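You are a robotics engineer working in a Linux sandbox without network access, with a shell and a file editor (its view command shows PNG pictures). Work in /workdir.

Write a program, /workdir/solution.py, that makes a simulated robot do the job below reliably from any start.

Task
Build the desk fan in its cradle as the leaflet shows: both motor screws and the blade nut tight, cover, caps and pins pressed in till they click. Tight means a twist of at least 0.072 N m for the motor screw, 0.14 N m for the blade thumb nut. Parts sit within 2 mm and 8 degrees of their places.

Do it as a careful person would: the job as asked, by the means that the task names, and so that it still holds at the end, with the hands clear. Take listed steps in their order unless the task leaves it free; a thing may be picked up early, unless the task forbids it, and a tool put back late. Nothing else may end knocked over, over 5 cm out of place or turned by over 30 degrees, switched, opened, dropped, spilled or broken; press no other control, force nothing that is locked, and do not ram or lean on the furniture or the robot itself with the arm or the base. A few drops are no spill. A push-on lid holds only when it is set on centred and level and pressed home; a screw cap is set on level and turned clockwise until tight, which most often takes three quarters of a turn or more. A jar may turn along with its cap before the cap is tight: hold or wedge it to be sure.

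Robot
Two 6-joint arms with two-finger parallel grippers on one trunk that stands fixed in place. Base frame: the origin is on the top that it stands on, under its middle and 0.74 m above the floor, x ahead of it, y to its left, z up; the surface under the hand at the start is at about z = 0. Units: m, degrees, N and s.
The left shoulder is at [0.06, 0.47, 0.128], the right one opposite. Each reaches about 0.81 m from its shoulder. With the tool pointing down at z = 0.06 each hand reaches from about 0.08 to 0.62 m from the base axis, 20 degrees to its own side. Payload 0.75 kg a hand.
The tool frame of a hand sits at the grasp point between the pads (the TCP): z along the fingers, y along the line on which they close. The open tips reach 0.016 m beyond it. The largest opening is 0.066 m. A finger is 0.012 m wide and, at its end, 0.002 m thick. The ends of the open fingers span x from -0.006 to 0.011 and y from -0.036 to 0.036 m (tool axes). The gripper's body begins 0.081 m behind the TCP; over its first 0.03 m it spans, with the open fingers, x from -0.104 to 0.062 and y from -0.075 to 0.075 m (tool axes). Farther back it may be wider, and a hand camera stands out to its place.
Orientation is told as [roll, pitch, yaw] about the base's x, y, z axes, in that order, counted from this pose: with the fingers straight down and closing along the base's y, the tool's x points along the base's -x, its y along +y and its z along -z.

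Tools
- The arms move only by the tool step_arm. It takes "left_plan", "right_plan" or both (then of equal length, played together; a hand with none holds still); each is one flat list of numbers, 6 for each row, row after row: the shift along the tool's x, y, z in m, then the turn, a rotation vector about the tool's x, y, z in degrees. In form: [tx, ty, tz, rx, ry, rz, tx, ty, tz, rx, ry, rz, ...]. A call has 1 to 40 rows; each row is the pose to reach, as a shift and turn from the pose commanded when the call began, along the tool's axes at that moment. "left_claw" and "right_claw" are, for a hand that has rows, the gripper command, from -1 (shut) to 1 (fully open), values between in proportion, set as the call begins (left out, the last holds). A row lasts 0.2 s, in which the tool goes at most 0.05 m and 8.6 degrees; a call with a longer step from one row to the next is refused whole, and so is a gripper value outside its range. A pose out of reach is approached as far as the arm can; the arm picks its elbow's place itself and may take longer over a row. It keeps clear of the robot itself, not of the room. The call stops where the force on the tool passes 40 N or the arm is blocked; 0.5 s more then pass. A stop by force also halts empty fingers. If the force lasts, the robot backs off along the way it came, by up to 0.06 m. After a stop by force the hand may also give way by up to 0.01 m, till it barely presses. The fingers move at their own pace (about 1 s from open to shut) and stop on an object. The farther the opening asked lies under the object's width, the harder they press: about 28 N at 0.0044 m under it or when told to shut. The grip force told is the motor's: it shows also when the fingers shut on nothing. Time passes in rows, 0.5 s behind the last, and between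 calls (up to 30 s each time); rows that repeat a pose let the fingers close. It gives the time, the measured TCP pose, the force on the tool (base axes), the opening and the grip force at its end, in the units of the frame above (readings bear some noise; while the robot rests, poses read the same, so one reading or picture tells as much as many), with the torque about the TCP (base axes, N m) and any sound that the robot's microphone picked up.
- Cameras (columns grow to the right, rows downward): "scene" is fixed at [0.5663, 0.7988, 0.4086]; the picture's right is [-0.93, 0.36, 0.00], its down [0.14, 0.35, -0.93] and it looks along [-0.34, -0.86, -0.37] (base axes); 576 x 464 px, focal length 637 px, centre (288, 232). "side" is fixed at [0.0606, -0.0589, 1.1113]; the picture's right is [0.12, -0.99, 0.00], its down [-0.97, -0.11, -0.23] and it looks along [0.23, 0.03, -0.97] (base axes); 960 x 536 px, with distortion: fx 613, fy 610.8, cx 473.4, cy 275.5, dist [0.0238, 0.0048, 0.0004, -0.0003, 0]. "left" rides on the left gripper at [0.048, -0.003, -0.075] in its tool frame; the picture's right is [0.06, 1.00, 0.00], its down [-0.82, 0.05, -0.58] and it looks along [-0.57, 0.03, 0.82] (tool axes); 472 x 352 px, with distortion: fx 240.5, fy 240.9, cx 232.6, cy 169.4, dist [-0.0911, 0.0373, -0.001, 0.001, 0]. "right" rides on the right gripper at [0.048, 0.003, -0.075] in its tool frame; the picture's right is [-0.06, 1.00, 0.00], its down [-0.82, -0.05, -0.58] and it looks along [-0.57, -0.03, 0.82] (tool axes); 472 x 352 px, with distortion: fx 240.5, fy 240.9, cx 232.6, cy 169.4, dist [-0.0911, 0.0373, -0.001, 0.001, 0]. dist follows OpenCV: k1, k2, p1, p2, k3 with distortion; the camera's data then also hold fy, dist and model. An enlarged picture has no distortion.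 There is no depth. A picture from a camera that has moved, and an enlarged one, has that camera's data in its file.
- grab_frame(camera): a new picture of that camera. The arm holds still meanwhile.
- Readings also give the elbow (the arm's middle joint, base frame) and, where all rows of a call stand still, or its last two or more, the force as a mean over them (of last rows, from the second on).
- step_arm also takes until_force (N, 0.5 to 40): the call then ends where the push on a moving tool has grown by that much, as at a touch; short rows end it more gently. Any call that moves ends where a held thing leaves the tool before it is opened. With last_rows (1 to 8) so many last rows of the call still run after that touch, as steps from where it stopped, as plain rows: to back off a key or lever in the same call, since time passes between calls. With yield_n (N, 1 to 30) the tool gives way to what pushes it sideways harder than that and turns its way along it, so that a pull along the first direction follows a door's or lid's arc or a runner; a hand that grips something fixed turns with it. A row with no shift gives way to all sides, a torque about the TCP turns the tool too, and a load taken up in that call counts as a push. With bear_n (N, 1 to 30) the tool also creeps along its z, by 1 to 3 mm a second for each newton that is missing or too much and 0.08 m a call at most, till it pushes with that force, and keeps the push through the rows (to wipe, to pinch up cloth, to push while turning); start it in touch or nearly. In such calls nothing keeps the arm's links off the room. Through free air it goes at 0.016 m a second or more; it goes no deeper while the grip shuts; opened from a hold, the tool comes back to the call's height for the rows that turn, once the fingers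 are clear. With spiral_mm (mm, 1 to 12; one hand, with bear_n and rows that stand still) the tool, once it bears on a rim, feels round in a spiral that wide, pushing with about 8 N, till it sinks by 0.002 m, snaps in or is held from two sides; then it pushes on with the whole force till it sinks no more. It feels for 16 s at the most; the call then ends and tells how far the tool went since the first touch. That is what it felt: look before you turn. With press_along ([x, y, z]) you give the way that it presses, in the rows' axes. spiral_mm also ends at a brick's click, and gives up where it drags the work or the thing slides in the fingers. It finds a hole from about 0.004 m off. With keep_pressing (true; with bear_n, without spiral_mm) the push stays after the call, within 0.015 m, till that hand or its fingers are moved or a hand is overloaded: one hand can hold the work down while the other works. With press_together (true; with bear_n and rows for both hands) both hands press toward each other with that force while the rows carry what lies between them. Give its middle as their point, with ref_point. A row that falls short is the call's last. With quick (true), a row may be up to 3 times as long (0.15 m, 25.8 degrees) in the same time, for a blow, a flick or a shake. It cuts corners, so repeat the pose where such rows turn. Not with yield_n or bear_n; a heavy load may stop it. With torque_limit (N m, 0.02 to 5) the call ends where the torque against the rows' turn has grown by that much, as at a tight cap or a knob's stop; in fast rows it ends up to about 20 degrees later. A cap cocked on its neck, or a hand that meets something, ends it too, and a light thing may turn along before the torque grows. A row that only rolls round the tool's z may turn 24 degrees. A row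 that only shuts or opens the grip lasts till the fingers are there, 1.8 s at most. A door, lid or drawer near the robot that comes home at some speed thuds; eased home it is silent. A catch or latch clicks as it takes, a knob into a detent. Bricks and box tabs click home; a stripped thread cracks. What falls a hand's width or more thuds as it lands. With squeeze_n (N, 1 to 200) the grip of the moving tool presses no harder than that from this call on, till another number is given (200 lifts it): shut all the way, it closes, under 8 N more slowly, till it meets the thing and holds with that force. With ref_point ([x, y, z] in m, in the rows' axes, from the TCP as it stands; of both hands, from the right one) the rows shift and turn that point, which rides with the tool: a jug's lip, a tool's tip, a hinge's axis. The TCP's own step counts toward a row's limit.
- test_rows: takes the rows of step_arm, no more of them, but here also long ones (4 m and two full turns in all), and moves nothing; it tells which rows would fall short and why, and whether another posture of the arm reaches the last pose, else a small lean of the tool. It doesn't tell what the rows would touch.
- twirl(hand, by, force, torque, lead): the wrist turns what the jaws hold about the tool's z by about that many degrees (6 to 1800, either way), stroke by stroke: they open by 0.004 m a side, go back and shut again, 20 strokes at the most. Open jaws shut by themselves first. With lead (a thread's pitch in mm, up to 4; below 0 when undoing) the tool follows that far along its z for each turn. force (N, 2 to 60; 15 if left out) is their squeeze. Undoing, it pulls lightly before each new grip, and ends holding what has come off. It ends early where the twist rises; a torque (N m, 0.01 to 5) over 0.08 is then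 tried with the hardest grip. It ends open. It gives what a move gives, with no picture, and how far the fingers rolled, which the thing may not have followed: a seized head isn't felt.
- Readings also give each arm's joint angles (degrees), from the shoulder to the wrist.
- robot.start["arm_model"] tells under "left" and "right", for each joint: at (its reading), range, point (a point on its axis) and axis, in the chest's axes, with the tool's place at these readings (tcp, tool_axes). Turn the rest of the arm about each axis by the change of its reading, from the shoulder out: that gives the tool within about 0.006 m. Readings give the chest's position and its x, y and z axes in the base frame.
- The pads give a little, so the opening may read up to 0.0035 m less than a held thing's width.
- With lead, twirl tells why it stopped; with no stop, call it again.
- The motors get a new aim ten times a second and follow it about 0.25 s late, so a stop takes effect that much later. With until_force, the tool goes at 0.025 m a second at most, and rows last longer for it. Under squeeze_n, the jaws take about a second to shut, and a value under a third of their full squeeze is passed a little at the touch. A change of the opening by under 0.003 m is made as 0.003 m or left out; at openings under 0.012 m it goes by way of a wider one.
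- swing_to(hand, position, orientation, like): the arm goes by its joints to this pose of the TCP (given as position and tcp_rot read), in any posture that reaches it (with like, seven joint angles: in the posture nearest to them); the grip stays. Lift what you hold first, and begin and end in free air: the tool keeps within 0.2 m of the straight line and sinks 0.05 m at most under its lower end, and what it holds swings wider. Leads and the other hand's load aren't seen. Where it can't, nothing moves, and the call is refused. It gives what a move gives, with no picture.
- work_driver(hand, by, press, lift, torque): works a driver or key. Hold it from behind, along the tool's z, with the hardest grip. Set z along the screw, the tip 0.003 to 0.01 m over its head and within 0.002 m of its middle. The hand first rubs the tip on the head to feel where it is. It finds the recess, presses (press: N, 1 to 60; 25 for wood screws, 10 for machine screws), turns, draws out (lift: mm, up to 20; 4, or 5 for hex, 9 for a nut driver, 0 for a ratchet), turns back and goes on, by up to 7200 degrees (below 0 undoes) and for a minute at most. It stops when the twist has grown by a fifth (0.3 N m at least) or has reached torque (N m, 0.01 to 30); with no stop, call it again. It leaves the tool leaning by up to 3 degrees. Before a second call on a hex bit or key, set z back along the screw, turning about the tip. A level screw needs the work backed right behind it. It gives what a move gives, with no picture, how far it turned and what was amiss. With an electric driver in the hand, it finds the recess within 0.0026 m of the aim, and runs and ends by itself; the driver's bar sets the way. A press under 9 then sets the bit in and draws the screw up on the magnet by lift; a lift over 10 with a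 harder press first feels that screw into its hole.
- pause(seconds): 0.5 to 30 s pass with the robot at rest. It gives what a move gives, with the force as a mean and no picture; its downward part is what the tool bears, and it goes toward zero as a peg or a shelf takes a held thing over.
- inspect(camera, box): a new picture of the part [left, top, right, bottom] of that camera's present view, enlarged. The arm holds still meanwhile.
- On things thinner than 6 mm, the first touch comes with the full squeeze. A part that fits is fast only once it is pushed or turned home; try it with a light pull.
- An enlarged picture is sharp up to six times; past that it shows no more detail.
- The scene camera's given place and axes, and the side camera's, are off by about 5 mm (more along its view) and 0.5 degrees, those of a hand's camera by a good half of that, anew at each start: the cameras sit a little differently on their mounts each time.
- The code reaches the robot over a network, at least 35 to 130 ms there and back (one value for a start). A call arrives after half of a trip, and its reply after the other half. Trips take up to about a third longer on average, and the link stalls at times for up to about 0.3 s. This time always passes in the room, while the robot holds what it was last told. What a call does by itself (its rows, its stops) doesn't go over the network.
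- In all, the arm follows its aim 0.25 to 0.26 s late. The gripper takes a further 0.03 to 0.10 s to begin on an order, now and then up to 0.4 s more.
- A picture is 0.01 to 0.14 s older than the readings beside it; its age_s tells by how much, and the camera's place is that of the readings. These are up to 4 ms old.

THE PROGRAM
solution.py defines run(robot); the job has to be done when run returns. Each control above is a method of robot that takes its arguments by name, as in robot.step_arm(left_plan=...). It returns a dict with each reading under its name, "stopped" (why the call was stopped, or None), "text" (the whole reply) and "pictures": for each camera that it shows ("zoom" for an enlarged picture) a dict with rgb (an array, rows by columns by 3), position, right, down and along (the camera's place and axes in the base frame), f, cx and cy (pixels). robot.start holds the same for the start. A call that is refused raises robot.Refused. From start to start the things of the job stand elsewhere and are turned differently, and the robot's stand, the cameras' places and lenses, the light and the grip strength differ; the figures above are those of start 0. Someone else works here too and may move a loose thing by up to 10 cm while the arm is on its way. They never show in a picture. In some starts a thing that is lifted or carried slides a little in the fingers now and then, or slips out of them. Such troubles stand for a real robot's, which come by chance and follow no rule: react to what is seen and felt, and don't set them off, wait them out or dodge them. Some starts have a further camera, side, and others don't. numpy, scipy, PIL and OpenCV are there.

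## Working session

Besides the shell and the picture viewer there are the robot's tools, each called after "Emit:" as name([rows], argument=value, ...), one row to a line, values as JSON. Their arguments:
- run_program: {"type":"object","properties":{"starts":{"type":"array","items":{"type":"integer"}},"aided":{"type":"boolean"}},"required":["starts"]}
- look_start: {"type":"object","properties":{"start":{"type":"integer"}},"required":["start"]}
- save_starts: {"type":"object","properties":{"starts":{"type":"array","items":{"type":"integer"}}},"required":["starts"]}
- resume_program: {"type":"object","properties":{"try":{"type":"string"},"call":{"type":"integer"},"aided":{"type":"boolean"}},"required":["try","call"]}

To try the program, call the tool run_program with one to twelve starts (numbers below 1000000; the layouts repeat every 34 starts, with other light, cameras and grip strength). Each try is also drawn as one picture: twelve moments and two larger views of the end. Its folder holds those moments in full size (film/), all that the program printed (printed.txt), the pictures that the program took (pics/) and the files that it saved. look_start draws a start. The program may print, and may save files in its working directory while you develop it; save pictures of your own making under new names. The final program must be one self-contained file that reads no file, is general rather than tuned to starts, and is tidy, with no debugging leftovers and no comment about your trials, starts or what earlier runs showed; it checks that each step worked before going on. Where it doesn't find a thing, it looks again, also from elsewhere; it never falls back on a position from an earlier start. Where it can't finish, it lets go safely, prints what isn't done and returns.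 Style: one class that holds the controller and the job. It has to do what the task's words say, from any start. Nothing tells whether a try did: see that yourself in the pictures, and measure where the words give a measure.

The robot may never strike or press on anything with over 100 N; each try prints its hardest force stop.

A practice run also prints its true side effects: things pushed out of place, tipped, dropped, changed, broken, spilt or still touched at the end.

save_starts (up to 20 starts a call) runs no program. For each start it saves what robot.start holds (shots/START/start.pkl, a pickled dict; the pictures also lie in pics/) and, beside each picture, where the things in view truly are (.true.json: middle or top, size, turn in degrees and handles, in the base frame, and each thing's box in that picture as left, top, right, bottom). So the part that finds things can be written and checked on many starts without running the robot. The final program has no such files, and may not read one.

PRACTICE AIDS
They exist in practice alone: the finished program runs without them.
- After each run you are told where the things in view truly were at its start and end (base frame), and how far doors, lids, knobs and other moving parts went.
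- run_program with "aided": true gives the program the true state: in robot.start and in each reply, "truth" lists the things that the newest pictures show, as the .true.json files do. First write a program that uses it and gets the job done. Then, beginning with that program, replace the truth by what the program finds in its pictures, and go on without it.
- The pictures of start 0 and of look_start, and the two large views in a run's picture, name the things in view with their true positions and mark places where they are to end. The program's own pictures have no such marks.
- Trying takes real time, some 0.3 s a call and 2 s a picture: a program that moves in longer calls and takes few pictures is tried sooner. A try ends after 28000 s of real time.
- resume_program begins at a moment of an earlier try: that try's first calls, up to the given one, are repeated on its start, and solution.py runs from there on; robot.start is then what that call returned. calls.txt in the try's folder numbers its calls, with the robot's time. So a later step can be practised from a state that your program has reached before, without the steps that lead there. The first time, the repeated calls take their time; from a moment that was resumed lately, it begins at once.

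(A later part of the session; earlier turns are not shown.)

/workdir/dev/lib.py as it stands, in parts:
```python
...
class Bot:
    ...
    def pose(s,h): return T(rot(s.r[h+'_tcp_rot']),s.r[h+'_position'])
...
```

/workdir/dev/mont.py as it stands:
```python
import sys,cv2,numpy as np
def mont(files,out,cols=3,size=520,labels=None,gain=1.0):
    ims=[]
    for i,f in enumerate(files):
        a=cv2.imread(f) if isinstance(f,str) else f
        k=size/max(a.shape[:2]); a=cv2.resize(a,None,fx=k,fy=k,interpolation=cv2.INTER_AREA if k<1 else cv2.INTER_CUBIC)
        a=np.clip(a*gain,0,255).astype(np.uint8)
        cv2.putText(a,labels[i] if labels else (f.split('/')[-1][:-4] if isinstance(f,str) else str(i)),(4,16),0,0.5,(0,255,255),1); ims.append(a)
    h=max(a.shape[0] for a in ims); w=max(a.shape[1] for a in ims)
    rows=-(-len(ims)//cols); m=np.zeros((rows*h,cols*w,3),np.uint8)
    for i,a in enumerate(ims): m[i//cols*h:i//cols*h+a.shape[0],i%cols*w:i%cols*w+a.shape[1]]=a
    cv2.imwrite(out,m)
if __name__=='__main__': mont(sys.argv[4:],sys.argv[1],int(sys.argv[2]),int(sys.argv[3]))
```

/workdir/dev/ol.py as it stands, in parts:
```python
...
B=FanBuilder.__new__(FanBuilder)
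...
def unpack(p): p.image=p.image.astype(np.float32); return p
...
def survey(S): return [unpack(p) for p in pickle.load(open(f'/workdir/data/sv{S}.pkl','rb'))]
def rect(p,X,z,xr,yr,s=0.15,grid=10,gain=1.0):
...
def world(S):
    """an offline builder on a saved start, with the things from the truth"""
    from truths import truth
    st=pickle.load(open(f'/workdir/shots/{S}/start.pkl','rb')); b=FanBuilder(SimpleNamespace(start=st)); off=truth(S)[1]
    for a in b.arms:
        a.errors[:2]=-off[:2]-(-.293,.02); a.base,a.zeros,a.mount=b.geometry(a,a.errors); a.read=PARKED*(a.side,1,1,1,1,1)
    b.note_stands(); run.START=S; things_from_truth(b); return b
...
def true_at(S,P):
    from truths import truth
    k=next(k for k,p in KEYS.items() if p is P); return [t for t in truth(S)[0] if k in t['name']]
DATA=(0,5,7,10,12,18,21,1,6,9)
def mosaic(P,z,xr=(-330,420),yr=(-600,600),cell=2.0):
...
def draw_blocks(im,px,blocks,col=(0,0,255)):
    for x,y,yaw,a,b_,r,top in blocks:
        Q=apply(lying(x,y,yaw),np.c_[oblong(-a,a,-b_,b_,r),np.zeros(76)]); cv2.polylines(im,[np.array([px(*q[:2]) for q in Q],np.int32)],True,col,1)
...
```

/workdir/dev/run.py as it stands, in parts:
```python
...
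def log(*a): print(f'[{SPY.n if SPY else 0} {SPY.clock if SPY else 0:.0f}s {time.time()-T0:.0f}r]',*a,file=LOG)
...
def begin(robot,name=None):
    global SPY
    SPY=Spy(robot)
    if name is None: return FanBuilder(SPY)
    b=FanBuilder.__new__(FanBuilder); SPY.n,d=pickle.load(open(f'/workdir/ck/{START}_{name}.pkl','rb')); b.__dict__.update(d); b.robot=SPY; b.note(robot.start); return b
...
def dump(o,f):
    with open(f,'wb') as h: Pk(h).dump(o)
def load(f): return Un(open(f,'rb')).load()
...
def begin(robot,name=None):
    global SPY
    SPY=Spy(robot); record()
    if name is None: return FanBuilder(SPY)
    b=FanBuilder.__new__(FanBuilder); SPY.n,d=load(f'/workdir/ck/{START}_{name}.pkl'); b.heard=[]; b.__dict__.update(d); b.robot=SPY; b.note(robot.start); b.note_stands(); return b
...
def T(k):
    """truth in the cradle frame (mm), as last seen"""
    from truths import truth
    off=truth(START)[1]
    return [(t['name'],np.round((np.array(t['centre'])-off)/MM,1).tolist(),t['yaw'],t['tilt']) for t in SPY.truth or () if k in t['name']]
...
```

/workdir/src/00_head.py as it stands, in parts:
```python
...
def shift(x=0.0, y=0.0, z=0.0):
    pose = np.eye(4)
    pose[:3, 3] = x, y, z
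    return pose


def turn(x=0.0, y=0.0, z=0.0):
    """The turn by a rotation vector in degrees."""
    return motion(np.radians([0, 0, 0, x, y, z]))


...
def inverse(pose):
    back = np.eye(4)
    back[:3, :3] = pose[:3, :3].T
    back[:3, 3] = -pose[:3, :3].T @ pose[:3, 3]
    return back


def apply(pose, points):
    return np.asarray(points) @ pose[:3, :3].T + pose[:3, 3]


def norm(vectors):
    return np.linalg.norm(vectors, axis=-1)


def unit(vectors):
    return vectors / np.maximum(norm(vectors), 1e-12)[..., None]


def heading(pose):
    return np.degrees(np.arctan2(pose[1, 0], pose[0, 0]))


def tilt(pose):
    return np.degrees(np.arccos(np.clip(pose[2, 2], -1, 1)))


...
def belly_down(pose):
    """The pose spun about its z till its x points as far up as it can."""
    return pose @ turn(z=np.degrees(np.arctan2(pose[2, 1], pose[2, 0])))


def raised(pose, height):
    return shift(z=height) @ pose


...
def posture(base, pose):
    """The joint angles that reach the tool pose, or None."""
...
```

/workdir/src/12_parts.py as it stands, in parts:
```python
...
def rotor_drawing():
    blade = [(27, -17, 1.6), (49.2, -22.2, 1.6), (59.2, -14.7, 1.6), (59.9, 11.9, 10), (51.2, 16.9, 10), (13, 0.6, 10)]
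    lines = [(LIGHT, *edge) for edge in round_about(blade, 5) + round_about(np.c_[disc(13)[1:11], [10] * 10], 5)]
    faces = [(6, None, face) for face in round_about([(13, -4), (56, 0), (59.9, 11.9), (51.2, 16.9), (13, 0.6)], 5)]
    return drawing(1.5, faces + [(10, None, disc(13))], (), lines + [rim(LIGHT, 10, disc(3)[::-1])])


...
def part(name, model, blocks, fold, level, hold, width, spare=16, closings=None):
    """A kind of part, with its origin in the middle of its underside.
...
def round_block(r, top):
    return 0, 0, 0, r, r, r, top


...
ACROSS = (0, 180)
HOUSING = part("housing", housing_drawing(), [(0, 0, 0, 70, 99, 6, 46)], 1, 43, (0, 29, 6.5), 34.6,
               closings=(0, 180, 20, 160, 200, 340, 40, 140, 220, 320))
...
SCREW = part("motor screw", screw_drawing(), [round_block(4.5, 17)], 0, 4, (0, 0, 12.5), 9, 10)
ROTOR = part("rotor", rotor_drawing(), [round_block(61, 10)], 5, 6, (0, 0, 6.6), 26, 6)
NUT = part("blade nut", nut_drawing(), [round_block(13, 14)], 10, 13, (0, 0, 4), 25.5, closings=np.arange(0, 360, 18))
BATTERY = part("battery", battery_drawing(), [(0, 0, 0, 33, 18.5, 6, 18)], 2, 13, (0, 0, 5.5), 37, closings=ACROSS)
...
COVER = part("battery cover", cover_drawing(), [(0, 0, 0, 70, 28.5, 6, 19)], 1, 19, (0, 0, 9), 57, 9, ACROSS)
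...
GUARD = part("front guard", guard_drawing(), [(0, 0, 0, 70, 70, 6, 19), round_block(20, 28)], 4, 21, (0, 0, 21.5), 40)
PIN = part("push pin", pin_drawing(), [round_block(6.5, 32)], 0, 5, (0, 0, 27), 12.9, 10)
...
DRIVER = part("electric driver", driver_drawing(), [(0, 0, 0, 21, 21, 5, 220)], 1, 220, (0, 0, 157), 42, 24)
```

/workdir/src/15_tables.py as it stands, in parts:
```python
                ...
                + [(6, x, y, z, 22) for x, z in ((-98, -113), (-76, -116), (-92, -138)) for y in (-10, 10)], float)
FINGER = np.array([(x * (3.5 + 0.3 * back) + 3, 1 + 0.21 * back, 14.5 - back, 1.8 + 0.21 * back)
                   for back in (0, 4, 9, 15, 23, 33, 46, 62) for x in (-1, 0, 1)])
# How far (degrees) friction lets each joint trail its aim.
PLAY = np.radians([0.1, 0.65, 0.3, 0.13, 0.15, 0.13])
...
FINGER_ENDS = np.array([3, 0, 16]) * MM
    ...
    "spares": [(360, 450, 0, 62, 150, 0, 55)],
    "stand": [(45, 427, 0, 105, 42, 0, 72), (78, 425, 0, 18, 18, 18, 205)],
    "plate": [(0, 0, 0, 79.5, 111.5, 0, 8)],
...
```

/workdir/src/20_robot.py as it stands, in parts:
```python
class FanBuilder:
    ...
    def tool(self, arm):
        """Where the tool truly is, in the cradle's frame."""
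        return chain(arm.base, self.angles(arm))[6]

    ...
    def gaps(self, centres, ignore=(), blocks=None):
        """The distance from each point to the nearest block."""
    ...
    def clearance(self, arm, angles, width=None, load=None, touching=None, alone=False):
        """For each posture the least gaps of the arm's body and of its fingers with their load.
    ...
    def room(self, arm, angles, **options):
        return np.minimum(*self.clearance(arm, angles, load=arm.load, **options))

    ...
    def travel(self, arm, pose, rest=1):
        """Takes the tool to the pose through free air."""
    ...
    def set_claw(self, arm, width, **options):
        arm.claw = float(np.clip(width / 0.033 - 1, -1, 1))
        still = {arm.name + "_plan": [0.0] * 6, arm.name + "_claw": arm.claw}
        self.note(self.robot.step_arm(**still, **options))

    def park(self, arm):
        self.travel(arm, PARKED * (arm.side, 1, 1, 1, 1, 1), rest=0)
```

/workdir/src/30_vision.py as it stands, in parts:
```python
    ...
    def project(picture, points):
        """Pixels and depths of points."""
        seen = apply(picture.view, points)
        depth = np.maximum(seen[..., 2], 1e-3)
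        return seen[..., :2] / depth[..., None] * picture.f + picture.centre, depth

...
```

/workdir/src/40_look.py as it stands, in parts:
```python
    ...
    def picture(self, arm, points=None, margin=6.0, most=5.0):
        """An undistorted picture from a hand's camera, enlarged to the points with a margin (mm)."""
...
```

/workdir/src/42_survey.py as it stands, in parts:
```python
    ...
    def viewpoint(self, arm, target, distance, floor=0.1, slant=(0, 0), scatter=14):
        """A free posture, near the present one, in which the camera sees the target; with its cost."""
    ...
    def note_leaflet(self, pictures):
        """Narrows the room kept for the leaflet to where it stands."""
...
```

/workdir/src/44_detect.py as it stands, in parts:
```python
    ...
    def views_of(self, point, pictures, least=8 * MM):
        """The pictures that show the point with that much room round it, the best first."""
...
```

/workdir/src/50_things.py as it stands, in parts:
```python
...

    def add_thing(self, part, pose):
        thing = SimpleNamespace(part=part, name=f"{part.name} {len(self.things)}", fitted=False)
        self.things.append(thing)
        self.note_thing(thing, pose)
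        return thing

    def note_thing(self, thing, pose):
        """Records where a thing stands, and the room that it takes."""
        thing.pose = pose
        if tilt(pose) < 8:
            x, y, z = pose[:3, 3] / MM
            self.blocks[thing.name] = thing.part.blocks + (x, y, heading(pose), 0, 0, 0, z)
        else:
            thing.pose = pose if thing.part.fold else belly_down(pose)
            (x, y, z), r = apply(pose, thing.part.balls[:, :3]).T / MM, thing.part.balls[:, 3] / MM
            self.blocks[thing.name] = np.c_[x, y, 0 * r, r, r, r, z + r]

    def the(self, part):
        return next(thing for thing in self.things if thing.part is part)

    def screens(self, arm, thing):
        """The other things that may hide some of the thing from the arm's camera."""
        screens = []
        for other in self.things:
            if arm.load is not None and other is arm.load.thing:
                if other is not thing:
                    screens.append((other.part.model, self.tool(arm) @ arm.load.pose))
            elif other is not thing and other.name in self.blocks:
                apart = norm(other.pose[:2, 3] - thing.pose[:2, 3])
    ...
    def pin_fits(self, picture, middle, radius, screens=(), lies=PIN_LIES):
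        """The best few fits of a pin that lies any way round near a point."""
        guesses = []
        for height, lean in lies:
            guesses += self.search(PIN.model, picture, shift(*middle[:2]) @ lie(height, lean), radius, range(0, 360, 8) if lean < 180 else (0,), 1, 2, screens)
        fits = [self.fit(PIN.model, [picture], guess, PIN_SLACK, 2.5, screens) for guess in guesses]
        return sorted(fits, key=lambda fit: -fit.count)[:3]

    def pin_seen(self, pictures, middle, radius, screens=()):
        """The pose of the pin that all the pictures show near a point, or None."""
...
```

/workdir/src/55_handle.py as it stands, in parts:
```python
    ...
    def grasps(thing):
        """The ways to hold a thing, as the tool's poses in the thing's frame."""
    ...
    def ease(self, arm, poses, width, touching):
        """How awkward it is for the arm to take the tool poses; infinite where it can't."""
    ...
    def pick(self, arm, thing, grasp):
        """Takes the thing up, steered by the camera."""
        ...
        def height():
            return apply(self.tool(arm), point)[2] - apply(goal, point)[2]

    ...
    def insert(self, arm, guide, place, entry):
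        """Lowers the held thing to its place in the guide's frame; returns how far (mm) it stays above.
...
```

```bash
cd /workdir; python3 - <<'E'
s=open('src/50_things.py').read()
a=s.index('    def add_thing('); b=s.index('    def the(')
s=s[:a]+'''    def add_thing(self, part, pose):
        thing = SimpleNamespace(part=part, name=f"{part.name} {len(self.things)}", fitted=False, failed=[])
        self.things.append(thing)
        self.note_thing(thing, pose)
        return thing

    def note_thing(self, thing, pose, anchor=True):
        """Records where a thing is (None: unknown) and the room that it takes.

        anchor: whether later looks are to keep to this height.
        """
        thing.pose, part = pose, thing.part
        if pose is None:
            self.blocks.pop(thing.name, None)
            return
        if anchor:
            thing.height = apply(pose, part.model.middle)[2]
        if tilt(pose) < 12:
            blocks = part.blocks + (0, 0, heading(pose), 0, 0, 0, pose[2, 3] / MM)
            blocks[:, :2] = apply(pose, blocks[:, :3] * (MM, MM, 0))[:, :2] / MM
        else:
            thing.pose = pose if part.fold else belly_down(pose)
            balls = part.balls if part.fold else part.balls[part.balls[:, 3] > MM]
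            (x, y, z), r = apply(pose, balls[:, :3]).T / MM, balls[:, 3] / MM
            blocks = np.c_[x, y, 0 * r, r, r, r, z + r]
        self.blocks[thing.name] = blocks

'''+s[b:]
open('src/50_things.py','w').write(s)
s=open('src/12_parts.py').read()
s=s.replace('''ROTOR = part("rotor", rotor_drawing(), [round_block(61, 10)], 5,''','''BLADES = [(*apply(turn(z=yaw), (x, y, 0))[:2], yaw, length, width, 4, 10) for yaw in range(0, 360, 72)
          for x, y, length, width in ((49, -2.5, 11, 19.5), (29, -4, 10, 13))]
ROTOR = part("rotor", rotor_drawing(), [round_block(20, 10), *BLADES], 5,''')
open('src/12_parts.py','w').write(s)
s=open('src/50_things.py').read()
s=s.replace('''            blocks = part.blocks + (0, 0, heading(pose), 0, 0, 0, pose[2, 3] / MM)
            blocks[:, :2] = apply(pose, blocks[:, :3] * (MM, MM, 0))[:, :2] / MM
''','''            blocks = part.blocks + (0, 0, heading(pose), 0, 0, 0, pose[2, 3] / MM)
            blocks[:, :2] = apply(pose, part.blocks[:, :3] * (MM, MM, 0))[:, :2] / MM
''')
open('src/50_things.py','w').write(s)
E
cat >> dev/ol.py <<'E'
def staged(S):
    """offline builder with the leaflet and the pins as they were seen"""
    b=world(S); P=survey(S); b.note_leaflet([p for p in P if inverse(p.view)[0,3]>0.02 and abs(inverse(p.view)[1,3])<.33])
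    f=f'/workdir/data/pinposes{S}.pkl'
    if not os.path.exists(f):
        if os.path.exists(f'/workdir/data/pins{S}.pkl'): X=[(t['w'],B.pin_seen([unpack(p) for p in ps[:2]],t['w'],9)) for t,ps in pickle.load(open(f'/workdir/data/pins{S}.pkl','rb'))]
        else: X=[(t['w'],B.pin_fits(b.views_of(t['w'],P)[0],t['w'],4,(),[(t['w'][2]/MM,t['tilt'])])[0].pose) for t in true_at(S,PIN)]
        pickle.dump([x if x is None else shift(*w-apply(x,(0,0,.016)))@x for w,x in X],open(f,'wb'))
    for t,X in zip([t for t in b.things if t.part is PIN],pickle.load(open(f,'rb'))):
        if X is not None: b.note_thing(t,X)
    return b
E
dev/py <<'E'
for S in DATA:
    b=staged(S); out=[]
    for t in b.things[1:]:
        if t.part is SCREW: continue
        def best(ign):
            return min(b.ease(a,[T,T@shift(z=-.05),raised(T,.025)],t.part.width+t.part.spare,ign) for a in b.arms for T in [t.pose@g for g in b.grasps(t)])
        c=best([t.name])
        if t.part is PIN or c>12: out.append(f"{t.name.split()[-2]}{np.round(apply(t.pose,t.part.model.middle)/MM).astype(int).tolist() if c>12 else ''}:{c:.0f}"+(f"/alone {best([u.name for u in b.things]):.0f}" if c>12 else ''))
    print(S,*out)
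E
```

```text
0 pin:3 pin:3 pin:2 pin[122, -56, 11]:inf/alone inf
5 pin:2 pin:0 pin:0 pin:0
7 pin:0 pin:0 pin:0 pin:2
10 battery[175, 401, 18]:inf/alone inf pin:2 pin[136, -79, 11]:inf/alone inf pin:0 pin:0
12 pin[146, -290, 9]:inf/alone 0 pin:0 pin:0 pin:1
18 pin:2 pin:1 pin:3 pin:0
21 pin:0 pin:1 pin[60, 73, 13]:inf/alone inf pin[102, 72, 16]:inf/alone inf
1 pin:2 pin:0 pin[99, 14, 5]:inf/alone inf pin:0
6 pin[229, -316, 5]:inf/alone 0 pin:2 pin:1 pin[163, 111, 7]:inf/alone inf nut[281, 266, 8]:inf/alone inf
9 battery[303, 250, 18]:inf/alone inf pin[102, -5, 5]:inf/alone inf pin:0 pin:2 pin[263, -265, 5]:inf/alone inf
```

```bash
cd /workdir; cat >> dev/ol.py <<'E'
def why(b,t,grasps=None,n=2):
    rows=[]
    for a in b.arms:
        for k,g in enumerate(grasps or b.grasps(t)):
            T=t.pose@g; Q=[posture(a.base,X) for X in (T,T@shift(z=-.05),raised(T,.025))]
            if any(q is None for q in Q): continue
            w=t.part.width+t.part.spare; body,fing=(x.min()/MM for x in b.clearance(a,Q,w,None,[t.name],True))
            rows.append((min(body-8,fing+.5),body,fing,a,Q,w,k,180-tilt(T)))
    out=[]
    for m,body,fing,a,Q,w,k,tl in sorted(rows,key=lambda r:-r[0])[:n]:
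        c,r=b.balls(a,Q,w,None); nb=len(BODY); names=[x for x in b.blocks if x!=t.name]
        G=np.array([(b.gaps(c,blocks=b.blocks[x])-r).min(0) for x in names])
        out.append(f'{a.name[0]}{k} lean {tl:.0f} body {body:.0f} {names[G[:,1:nb].min(1).argmin()]} fing {fing:.1f} {names[G[:,nb:].min(1).argmin()]}')
    return f'{len(rows)} reach; '+' | '.join(out)
E
dev/py <<'E'
for S in DATA:
    b=staged(S)
    for t in b.things[1:]:
        if t.part is SCREW: continue
        c=min(b.ease(a,[T,T@shift(z=-.05),raised(T,.025)],t.part.width+t.part.spare,[t.name]) for a in b.arms for T in [t.pose@g for g in b.grasps(t)])
        if c>30: print(S,t.name,np.round(apply(t.pose,t.part.model.middle)/MM),np.round(t.pose[:2,2 if t.part is PIN else 0],2),why(b,t,n=1))
E
```

```text
0 push pin 12 [122. -56.  11.] [-0.22 -0.97] 16 reach; r6 lean 20 body 42 rack fing -5.5 rack
10 battery 4 [175. 401.  18.] [0.37 0.93] 18 reach; l8 lean 40 body 0 stand fing -16.5 stand
10 push pin 9 [136. -79.  11.] [0.66 0.73] 5 reach; r15 lean 20 body 32 leaflet fing -8.7 rack
12 push pin 9 [ 146. -290.    9.] [0.04 0.98] 22 reach; r17 lean 30 body 29 rotor 3 fing -4.4 rotor 3
21 push pin 11 [60. 73. 13.] [0.25 0.95] 24 reach; l2 lean 40 body 32 push pin 10 fing -5.9 brackets
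21 push pin 12 [102.  72.  16.] [-0.    0.01] 21 reach; l9 lean 10 body 35 leaflet fing -3.2 brackets
1 push pin 9 [99. 14.  5.] [-0.69  0.71] 22 reach; r13 lean 10 body 32 rack fing -2.0 plate
6 push pin 9 [ 229. -316.    5.] [ 0.98 -0.05] 14 reach; r8 lean 10 body 43 leaflet fing -2.4 rotor 3
6 push pin 12 [163. 111.   7.] [ 0.93 -0.37] 10 reach; l12 lean 10 body 15 leaflet fing -2.6 rack
6 blade nut 13 [281. 266.   8.] [ 0.19 -0.98] 0 reach; 
9 battery 4 [303. 250.  18.] [-0.96 -0.28] 7 reach; l8 lean 40 body -21 leaflet fing -16.1 leaflet
9 push pin 9 [102.  -5.   5.] [0.56 0.8 ] 7 reach; r17 lean 30 body 16 brackets fing -3.0 rack
9 push pin 12 [ 263. -265.    5.] [0.88 0.43] 5 reach; r16 lean 30 body 12 leaflet fing -3.0 leaflet
```

```bash
cd /workdir; cat > solution.py <<'E'
import sys; sys.path.insert(0,'/workdir/dev')
from run import *
import run as R
def pack(p):
    q=SimpleNamespace(**p.__dict__); q.image=np.clip(p.image+.5,0,255).astype(np.uint8); q.fits={}; return q
@guarded
def run(robot):
    b=begin(robot,'cal'); b.blocks['leaflet']=np.array(BENCH['leaflet'],float); P=[]; l,r=b.arms
    b.park(r); b.set_claw(l,.02)
    for slant in ((25,-25),(-15,-30),(15,30)):
        _,g=b.viewpoint(l,(.09,.427,.05),.28,.12,slant,6)
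        if g is not None: b.travel(l,g,rest=3); P.append(b.picture(l,[(.15,.385,0),(.15,.47,.07),(0,.385,.07),(0,.47,0)],20))
    pickle.dump([pack(p) for p in P],open('/workdir/data/stand.pkl','wb')); P=[]
    for k in range(2):
        best=None
        for i in range(3000):
            rng=b.random; c=np.array([rng.uniform(-.1,.05),rng.uniform(0,.12),rng.uniform(.15,.25)])
            T=shift(*c)@turn(z=rng.uniform(-180,180))@turn(*rng.normal(0,25,2))@DOWN; ql=posture(l.base,T)
            if ql is None or b.room(l,ql,alone=True).min()<.03: continue
            tgt=apply(T,(0,0,-.02)); d=T[:3,k]*rng.choice([1,-1])
            if k==0 and d@T[:3,0]<0: d=-d
            z=d; x=unit(np.cross(z,rng.normal(0,1,3))); C=shift(*tgt-z*.24); C[:3,:3]=np.c_[x,np.cross(z,x),z]
            qr=posture(r.base,C@turn(x=-18)@inverse(r.mount))
            if qr is None: continue
            keep=l.read; l.read=ql-l.zeros; ok=b.room(r,qr).min()>.03; l.read=keep
            if ok: best=(ql,qr); break
        log(k,i,best)
        if best is None: continue
        b.park(r); b.travel(l,best[0],rest=3); b.travel(r,best[1],rest=3)
        T=b.tool(l); p=b.picture(r,[apply(T,(0,0,.016)),apply(T,(0,0,-.07))],20); p.T=T; p.w=l.width; P.append(p)
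    pickle.dump([pack(p) for p in P],open('/workdir/data/finger.pkl','wb'))
E
```

```text
(no output)
```

Emit:
resume_program(try="014_start5", call=77)

```text
start 5: the program ran to its end; ended at 234 s after 16 calls; force stops 0; side effects: none; picture: runs/057_start5/film.png
truly, at the start (base frame, m): desk fan housing middle [0.185, 0.204, 0.024], turned 61.0 degrees; eared motor middle [0.203, -0.015, 0.023], turned 95.0 degrees; fan rotor middle [0.533, -0.358, 0.005], turned 110.0 degrees; battery pack middle [0.549, 0.274, 0.009], turned 50.0 degrees; speed board middle [0.397, -0.226, 0.014], turned -54.0 degrees; front guard middle [0.136, -0.197, 0.014], turned -141.0 degrees; motor screw middle [0.45, 0.055, 0.03], turned 0.0 degrees; motor screw middle [0.45, 0.015, 0.03], turned 0.0 degrees; push pin middle [0.272, -0.04, 0.013], turned -72.0 degrees; push pin middle [0.318, -0.262, 0.005], turned -94.0 degrees; push pin middle [0.453, -0.278, 0.005], turned 177.0 degrees; push pin middle [0.327, -0.295, 0.005], turned -84.0 degrees; blade thumb nut middle [0.446, 0.133, 0.007], turned 83.0 degrees; battery cover middle [0.208, -0.532, 0.01], turned -120.0 degrees; speed wheel cap middle [0.359, -0.491, 0.007], turned -148.0 degrees; hub cap middle [0.348, -0.405, 0.005], turned -113.0 degrees
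truly, at the end (base frame, m): desk fan housing middle [0.185, 0.204, 0.024], turned 61.0 degrees; eared motor middle [0.203, -0.015, 0.023], turned 95.0 degrees; fan rotor middle [0.533, -0.358, 0.005], turned 110.0 degrees; battery pack middle [0.549, 0.274, 0.009], turned 50.0 degrees; speed board middle [0.397, -0.226, 0.014], turned -54.0 degrees; front guard middle [0.136, -0.197, 0.014], turned -141.0 degrees; motor screw middle [0.45, 0.055, 0.03], turned 0.0 degrees; motor screw middle [0.45, 0.015, 0.03], turned 0.0 degrees; push pin middle [0.272, -0.04, 0.013], turned -72.0 degrees; push pin middle [0.318, -0.262, 0.005], turned -94.0 degrees; push pin middle [0.453, -0.278, 0.005], turned 177.0 degrees; push pin middle [0.327, -0.295, 0.005], turned -84.0 degrees; blade thumb nut middle [0.446, 0.133, 0.007], turned 83.0 degrees; battery cover middle [0.208, -0.532, 0.01], turned -120.0 degrees; speed wheel cap middle [0.359, -0.491, 0.007], turned -148.0 degrees; hub cap middle [0.348, -0.405, 0.005], turned -113.0 degrees
```

```bash
cd /workdir; dev/lg | cut -c1-200; dev/py <<'E'
ims=[]
for k,p in enumerate(pickle.load(open('/workdir/data/finger.pkl','rb'))):
    unpack(p); eye=apply(inverse(p.T),inverse(p.view)[:3,3]); print(eye/MM,p.w)
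    F=np.eye(4); F[:3,:3]=[[0,0,1],[1,0,0],[0,1,0]] if abs(eye[0])>abs(eye[1]) else [[1,0,0],[0,0,-1],[0,1,0]]
    ims.append(rect(p,p.T@F,3 if abs(eye[0])>abs(eye[1]) else -np.sign(eye[1])*p.w/2/MM,(-50,50),(-80,25),.16,10,2.2))
for p in pickle.load(open('/workdir/data/stand.pkl','rb')):
    unpack(p); im=rgb(p,1.6)
    for z in (0,72): cv2.polylines(im,[np.round(B.project(p,np.array([(-60,385,z),(150,385,z),(150,469,z),(-60,469,z)])*MM)[0]).astype(np.int32)],True,(0,0,255),1)
    ims.append(im)
mont(ims,'/workdir/v/a.png',3,540)
E
```

```text
[85 212s 7r] 0 9 (array([-1.1 ,  0.41,  1.15, -0.54,  1.34,  0.74]), array([ 0.86, -0.39,  1.78,  0.45,  1.12, -0.59]))
[89 220s 10r] 1 2 (array([-1.22,  0.56,  1.02,  0.54,  1.23, -1.36]), array([0.26, 0.19, 2.27, 1.9 , 1.49, 0.64]))
[-239.49    1.15  -24.04] 0.0201
[  -3.42 -239.84  -18.97] 0.0201
```

View /workdir/v/a.png

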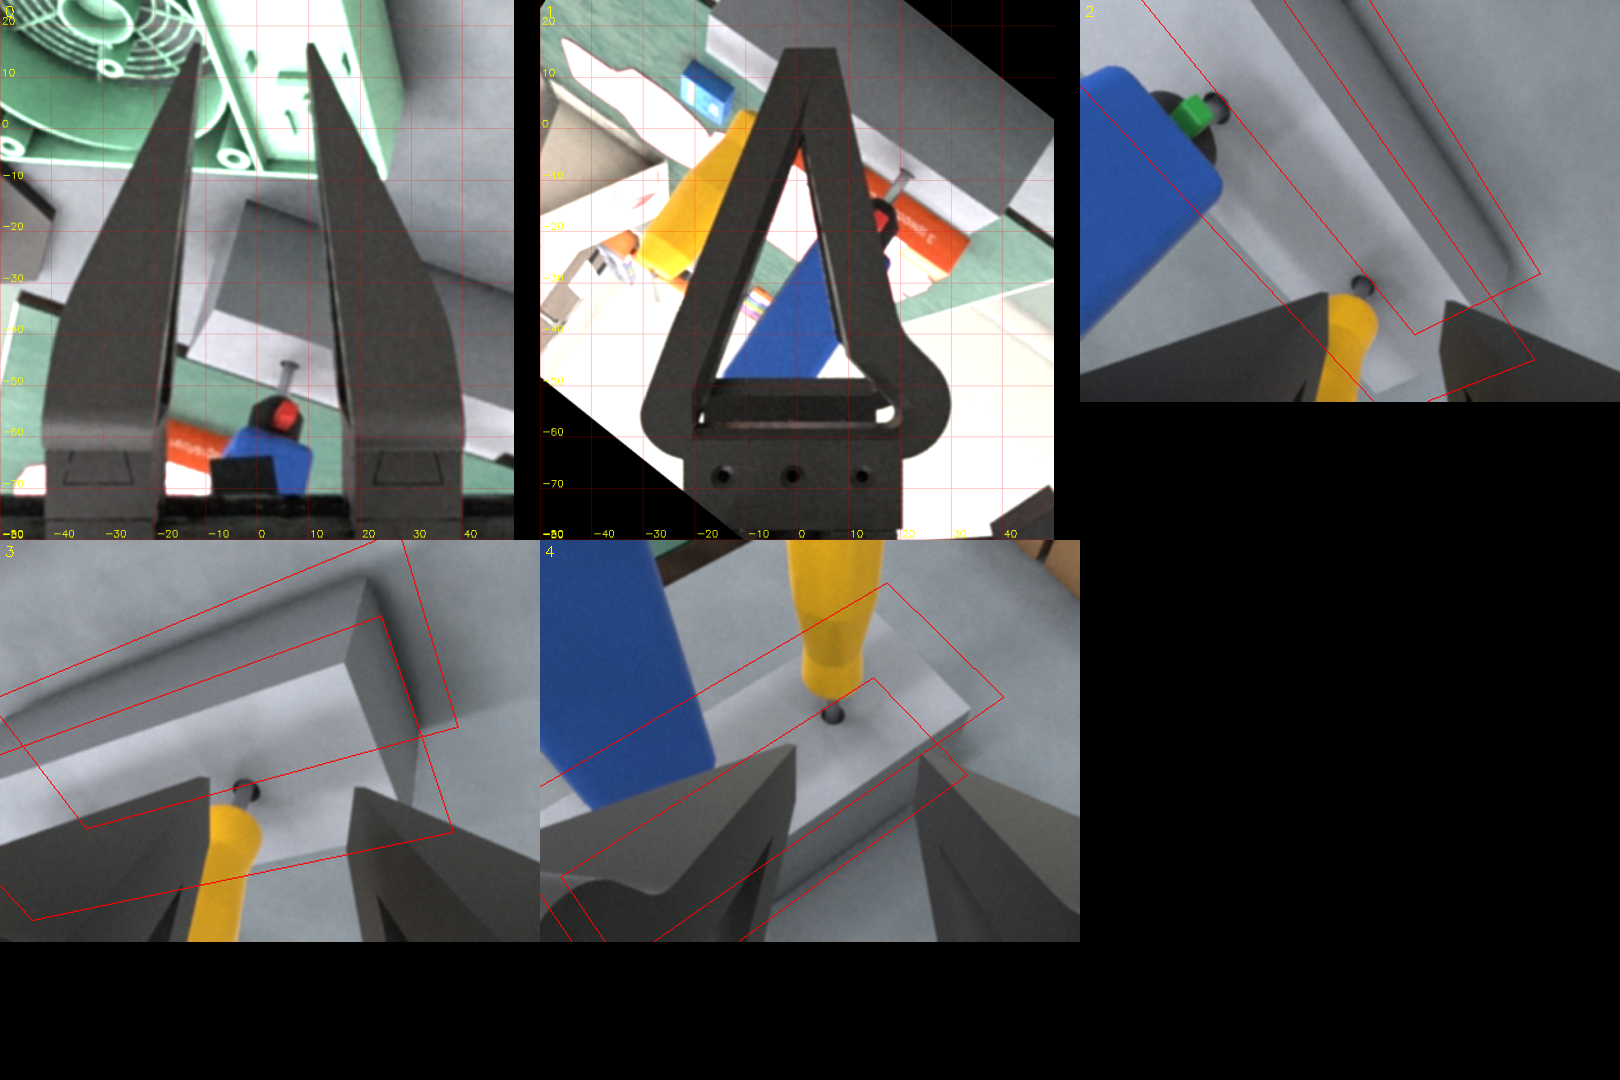

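```bash
cd /workdir; dev/py <<'E'
P=[unpack(p) for p in pickle.load(open('/workdir/data/stand.pkl','rb'))]
c=lambda p,u,k: (np.array(u)-k)*p.image.shape[1]/540
print('top corner',tri((P[1],c(P[1],(345,662),(0,540))),(P[2],c(P[2],(970,709),(540,540))))/MM,tri((P[1],c(P[1],(345,662),(0,540))),(P[2],c(P[2],(876,617),(540,540))))/MM,'foot',bp(P[1],c(P[1],(367,578),(0,540)),0)/MM,bp(P[1],c(P[1],(420,735),(0,540)),0)/MM,bp(P[1],c(P[1],(5,720),(0,540)),0)/MM,bp(P[0],c(P[0],(1512,272),(1080,0)),0)/MM)
ims=[]
for S in (6,21,10,7):
    im,px=mosaic(survey(S),0,(-120,440),(300,620),1.2)
    draw_blocks(im,px,[(45,425,0,90,32,0,0),(360,450,0,62,150,0,55)]); ims.append(im)
    im,px=mosaic(survey(S),55,(-120,440),(300,620),1.2)
    draw_blocks(im,px,[(45,425,0,90,32,0,0),(360,450,0,62,150,0,55)]); ims.append(im)
mont(ims,'/workdir/v/a.png',8,200)
E
```

```text
top corner [139.45 421.99  34.92] [134.14 457.57  68.59] foot [133.61 457.32   0.  ] [133.63 385.76   0.  ] [-58.79 456.99   0.  ] [142.01 456.74   0.  ]
```

View /workdir/v/a.png

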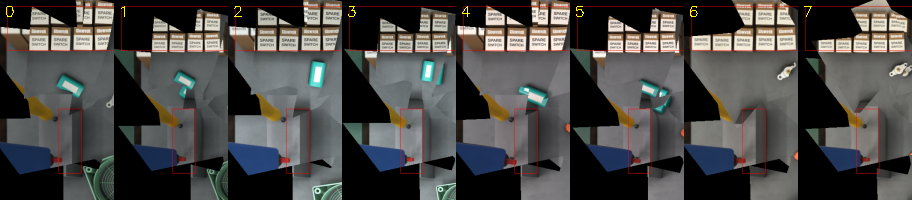

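```bash
cd /workdir; cp -r src data/src_bak3; python3 - <<'E'
s=open('src/12_parts.py').read()
a=s.index('FINGER = np.array('); b=s.index('# How far (degrees) friction')
s=s[:a]+'''FINGER = np.array([(x, 1 + 0.28 * back, 15 - back, 1 + 0.19 * back) for back in (0, 3, 7, 12, 19, 28, 40, 55)
                   for x in np.linspace(-1.9 - 0.21 * back, 6.9 + 0.12 * back, 3)])
'''+s[b:]
open('src/12_parts.py','w').write(s)
s=open('src/15_tables.py').read()
s=s.replace("(45, 427, 0, 105, 42, 0, 72)","(37.5, 423.5, 0, 98, 36, 0, 70)")
open('src/15_tables.py','w').write(s)
E
cat > src/54_plan.py <<'E'

    # -------------------------------------------------------------- planning

    @staticmethod
    def grasps(thing, rough):
        """The ways to hold a thing; rough ones only serve to move it about the bench.

        pose and held: the tool's pose in the thing's frame as it is taken and as it is then carried.
        """
        part, ways = thing.part, []
        spare = min(part.spare, 7 * MM) if rough else part.spare

        def add(ends, cost=0.0, width=part.width, spare=spare, before=shift()):
            held = ends @ DOWN @ shift(*-FINGER_ENDS)
            ways.append(SimpleNamespace(pose=before @ held, held=held, width=width, opening=width + spare, cost=cost, rough=rough))

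        if part is DRIVER:
            add(shift(*part.hold) @ turn(y=-14) @ shift(z=-0.014))
        elif part is ROTOR:
            for gap, closing, lean in itertools.product(range(106, 466, 72), ACROSS, (0, 15, -15, 30, -30)[:5 if rough else 1]):
                add(turn(z=gap) @ shift(5 * MM, 0, part.hold[2]) @ turn(z=closing) @ turn(y=lean))
        elif part is NUT and not rough:
            for closing in part.closings:
                add(shift(*part.hold) @ turn(z=closing) @ shift(-FINGER_ENDS[0]))
        elif part is PIN:
            standing = tilt(thing.pose) > 160
            holds = [(27, 12.9, 4.5, 0), (18, 5.4, 3.5, 2), (10, 5.4, 2.5, 4)][:3 if rough else 1]
            for (along, width, depth, cost), lean, closing in itertools.product(holds, range(-50, 51, 10), ACROSS):
                centre = shift(z=along * MM) @ turn(y=tilt(thing.pose))
                ends = centre @ turn(y=lean) @ shift(-lean / 20 * MM, 0, -depth * MM) @ turn(z=closing)
                skews = range(0, 360, 30) if standing else (0, 22, -22)[:3 if rough else 1]
                for skew in skews if not standing or abs(lean) == 30 else ():
                    add(ends, cost + 2 * bool(skew), width * MM, spare + abs(skew) / 11 * MM * (not standing),
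                        centre @ turn(z=skew) @ inverse(centre))
        else:
            offsets = (0, 20, -20, 40, -40, 56, -56) if part is COVER else (0, 13, -13, 25, -25) if part is BATTERY and rough else (0,)
            steepest = 60 if rough and part not in (HOUSING, GUARD) else 40
            for closing, lean, offset in itertools.product(part.closings, range(-steepest, steepest + 1, 10), offsets):
                ends = shift(*part.hold) @ turn(z=closing) @ shift(offset * MM, 0, 3 * MM * abs(np.sin(lean * DEG)))
                add(ends @ turn(y=lean), (offset / (30 if part is COVER else 12)) ** 2)
        return ways

    def ease(self, arm, poses, width, touching, brush=0.5):
        """How awkward it is for the arm to take the tool poses; infinite where it can't.

        brush: how deep (mm) the fingers may brush what stands beside them.
        """
        postures = []
        for pose in poses:
            postures.append(posture(arm.base, pose))
            if postures[-1] is None:
                return np.inf
        body, fingers = (gaps.min() / MM for gaps in self.clearance(arm, postures, width, None, touching, True))
        if body < 8 or fingers < -brush:
            return np.inf
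        margins = np.minimum(postures - LOWEST, HIGHEST - postures).min(0) / DEG
        return (np.maximum(1 - margins / (10, 10, 22, 20, 22, 20), 0) ** 2).sum() * 6 \
            + max(1 - body / 30, 0) ** 2 * 3 + max(1 - fingers / 5, 0) ** 2 * 8 + ((180 - tilt(poses[0])) / 17) ** 2

    def picks(self, thing, rough=False, pose=None, ignore=()):
        """The feasible ways to take the thing up, the easiest first: (cost, arm, grasp)."""
        there = thing if pose is None else SimpleNamespace(part=thing.part, pose=pose)
        picks = []
        for arm, grasp in itertools.product(self.arms, self.grasps(there, rough)):
            tool = there.pose @ grasp.pose
            cost = grasp.cost + self.ease(arm, [tool, tool @ shift(z=-0.05), raised(tool, 0.025)], grasp.opening,
                                          [thing.name, *ignore], 1.5 if rough else 0.5)
            cost += 12 * sum(norm((tool - failed)[:3, :3].ravel()) < 0.3 and norm((tool - failed)[:3, 3]) < 0.012
                             for failed in thing.failed)
            if cost < np.inf:
                picks.append((cost, arm, grasp))
        return sorted(picks, key=lambda pick: pick[0])

    def plan(self, thing, picks, seats, touching=()):
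        """The best way to take the thing to one of the seats, or None."""
        best = None
        for cost, arm, grasp in picks[:80]:
            for seat in seats if best is None or cost < best.cost - 0.1 else ():
                poses = [seat @ grasp.held, raised(seat @ grasp.held, 0.045)]
                total = cost + self.ease(arm, poses, grasp.width + 6 * MM, [thing.name, *touching])
                if total < (best.cost if best else np.inf):
                    best = SimpleNamespace(cost=total, arm=arm, grasp=grasp, seat=seat)
        return best

    def free_spots(self, thing):
        """Places on the bare bench with room for the thing, those between the arms first."""
        grid = np.array([(x, y, 0) for x in np.arange(-0.2, 0.21, 0.015) for y in np.arange(-0.36, 0.37, 0.015)])
        room = self.gaps(grid, [thing.name]) - (0.02 if thing.part is PIN else thing.part.radius)
        between = (self.left.base[:3, 3] + self.right.base[:3, 3]) / 2 * (1, 1, 0) + (0.14, 0, 0)
        spots = []
        for spot in grid[np.argsort(norm(grid - between) + 6 * np.maximum(0.035 - room, 0) + 9 * (room < 0.012))[:(room >= 0.012).sum()]]:
            if all(norm(spot - other) > 0.055 for other in spots):
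                spots.append(spot)
        return spots[:16]

    def plan_aside(self, thing, picks, seats, touching):
        """The best way to put the thing on the bare bench, so that it can go from there to one of the seats."""
        part, rest, spare = thing.part, shift(), None
        if part is PIN:
            rest = turn(y=-115 if tilt(thing.pose) > 160 else -80) @ shift(*-part.model.middle)
            rest = raised(rest, -apply(rest, part.model.points)[:, 2].min())
        for spot in self.free_spots(thing):
            rests = [shift(*spot) @ turn(z=yaw) @ rest for yaw in range(0, 360, 30)]
            if part is PIN and seats and tilt(rest) < 90:
                spare = spare or self.plan(thing, picks, rests)
                rests = [rest for rest in rests if self.goes_on(thing, rest, seats, touching)]
            way = self.plan(thing, picks, rests)
            if way and (part is PIN or not seats or self.goes_on(thing, way.seat, seats, touching)):
                return way
            spare = spare or way
        return spare

    def goes_on(self, thing, pose, seats, touching):
        """Whether the thing could be taken with ease from the pose to one of the seats."""
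        way = self.plan(thing, self.picks(thing, pose=pose), seats, touching)
        return way is not None and way.cost < 17
E
dev/py <<'E'
for S in DATA:
    b=staged(S); t0=time.time(); out=[]
    for t in b.things[1:]:
        if t.part is SCREW or b.picks(t): continue
        p=b.picks(t,True)
        out.append(f"{t.name.split()[-2]}{np.round(apply(t.pose,t.part.model.middle)/MM).astype(int).tolist()}:{len(p)}"+(f' c{p[0][0]:.0f} w{p[0][2].width/MM:.0f} l{180-tilt(t.pose@p[0][2].pose):.0f}' if p else ''))
    print(S,f'{time.time()-t0:.0f}s',*out)
E
```

```text
Traceback (most recent call last):
  File "<stdin>", line 2, in <module>
ValueError: substring not found
Traceback (most recent call last):
  File "/workdir/dev/_t.py", line 5, in <module>
    if t.part is SCREW or b.picks(t): continue
                          ~~~~~~~^^^
  File "fan", line 1332, in picks
    for arm, grasp in itertools.product(self.arms, self.grasps(there, rough)):
                                                   ~~~~~~~~~~~^^^^^^^^^^^^^^
TypeError: FanBuilder.grasps() takes 1 positional argument but 2 were given
```

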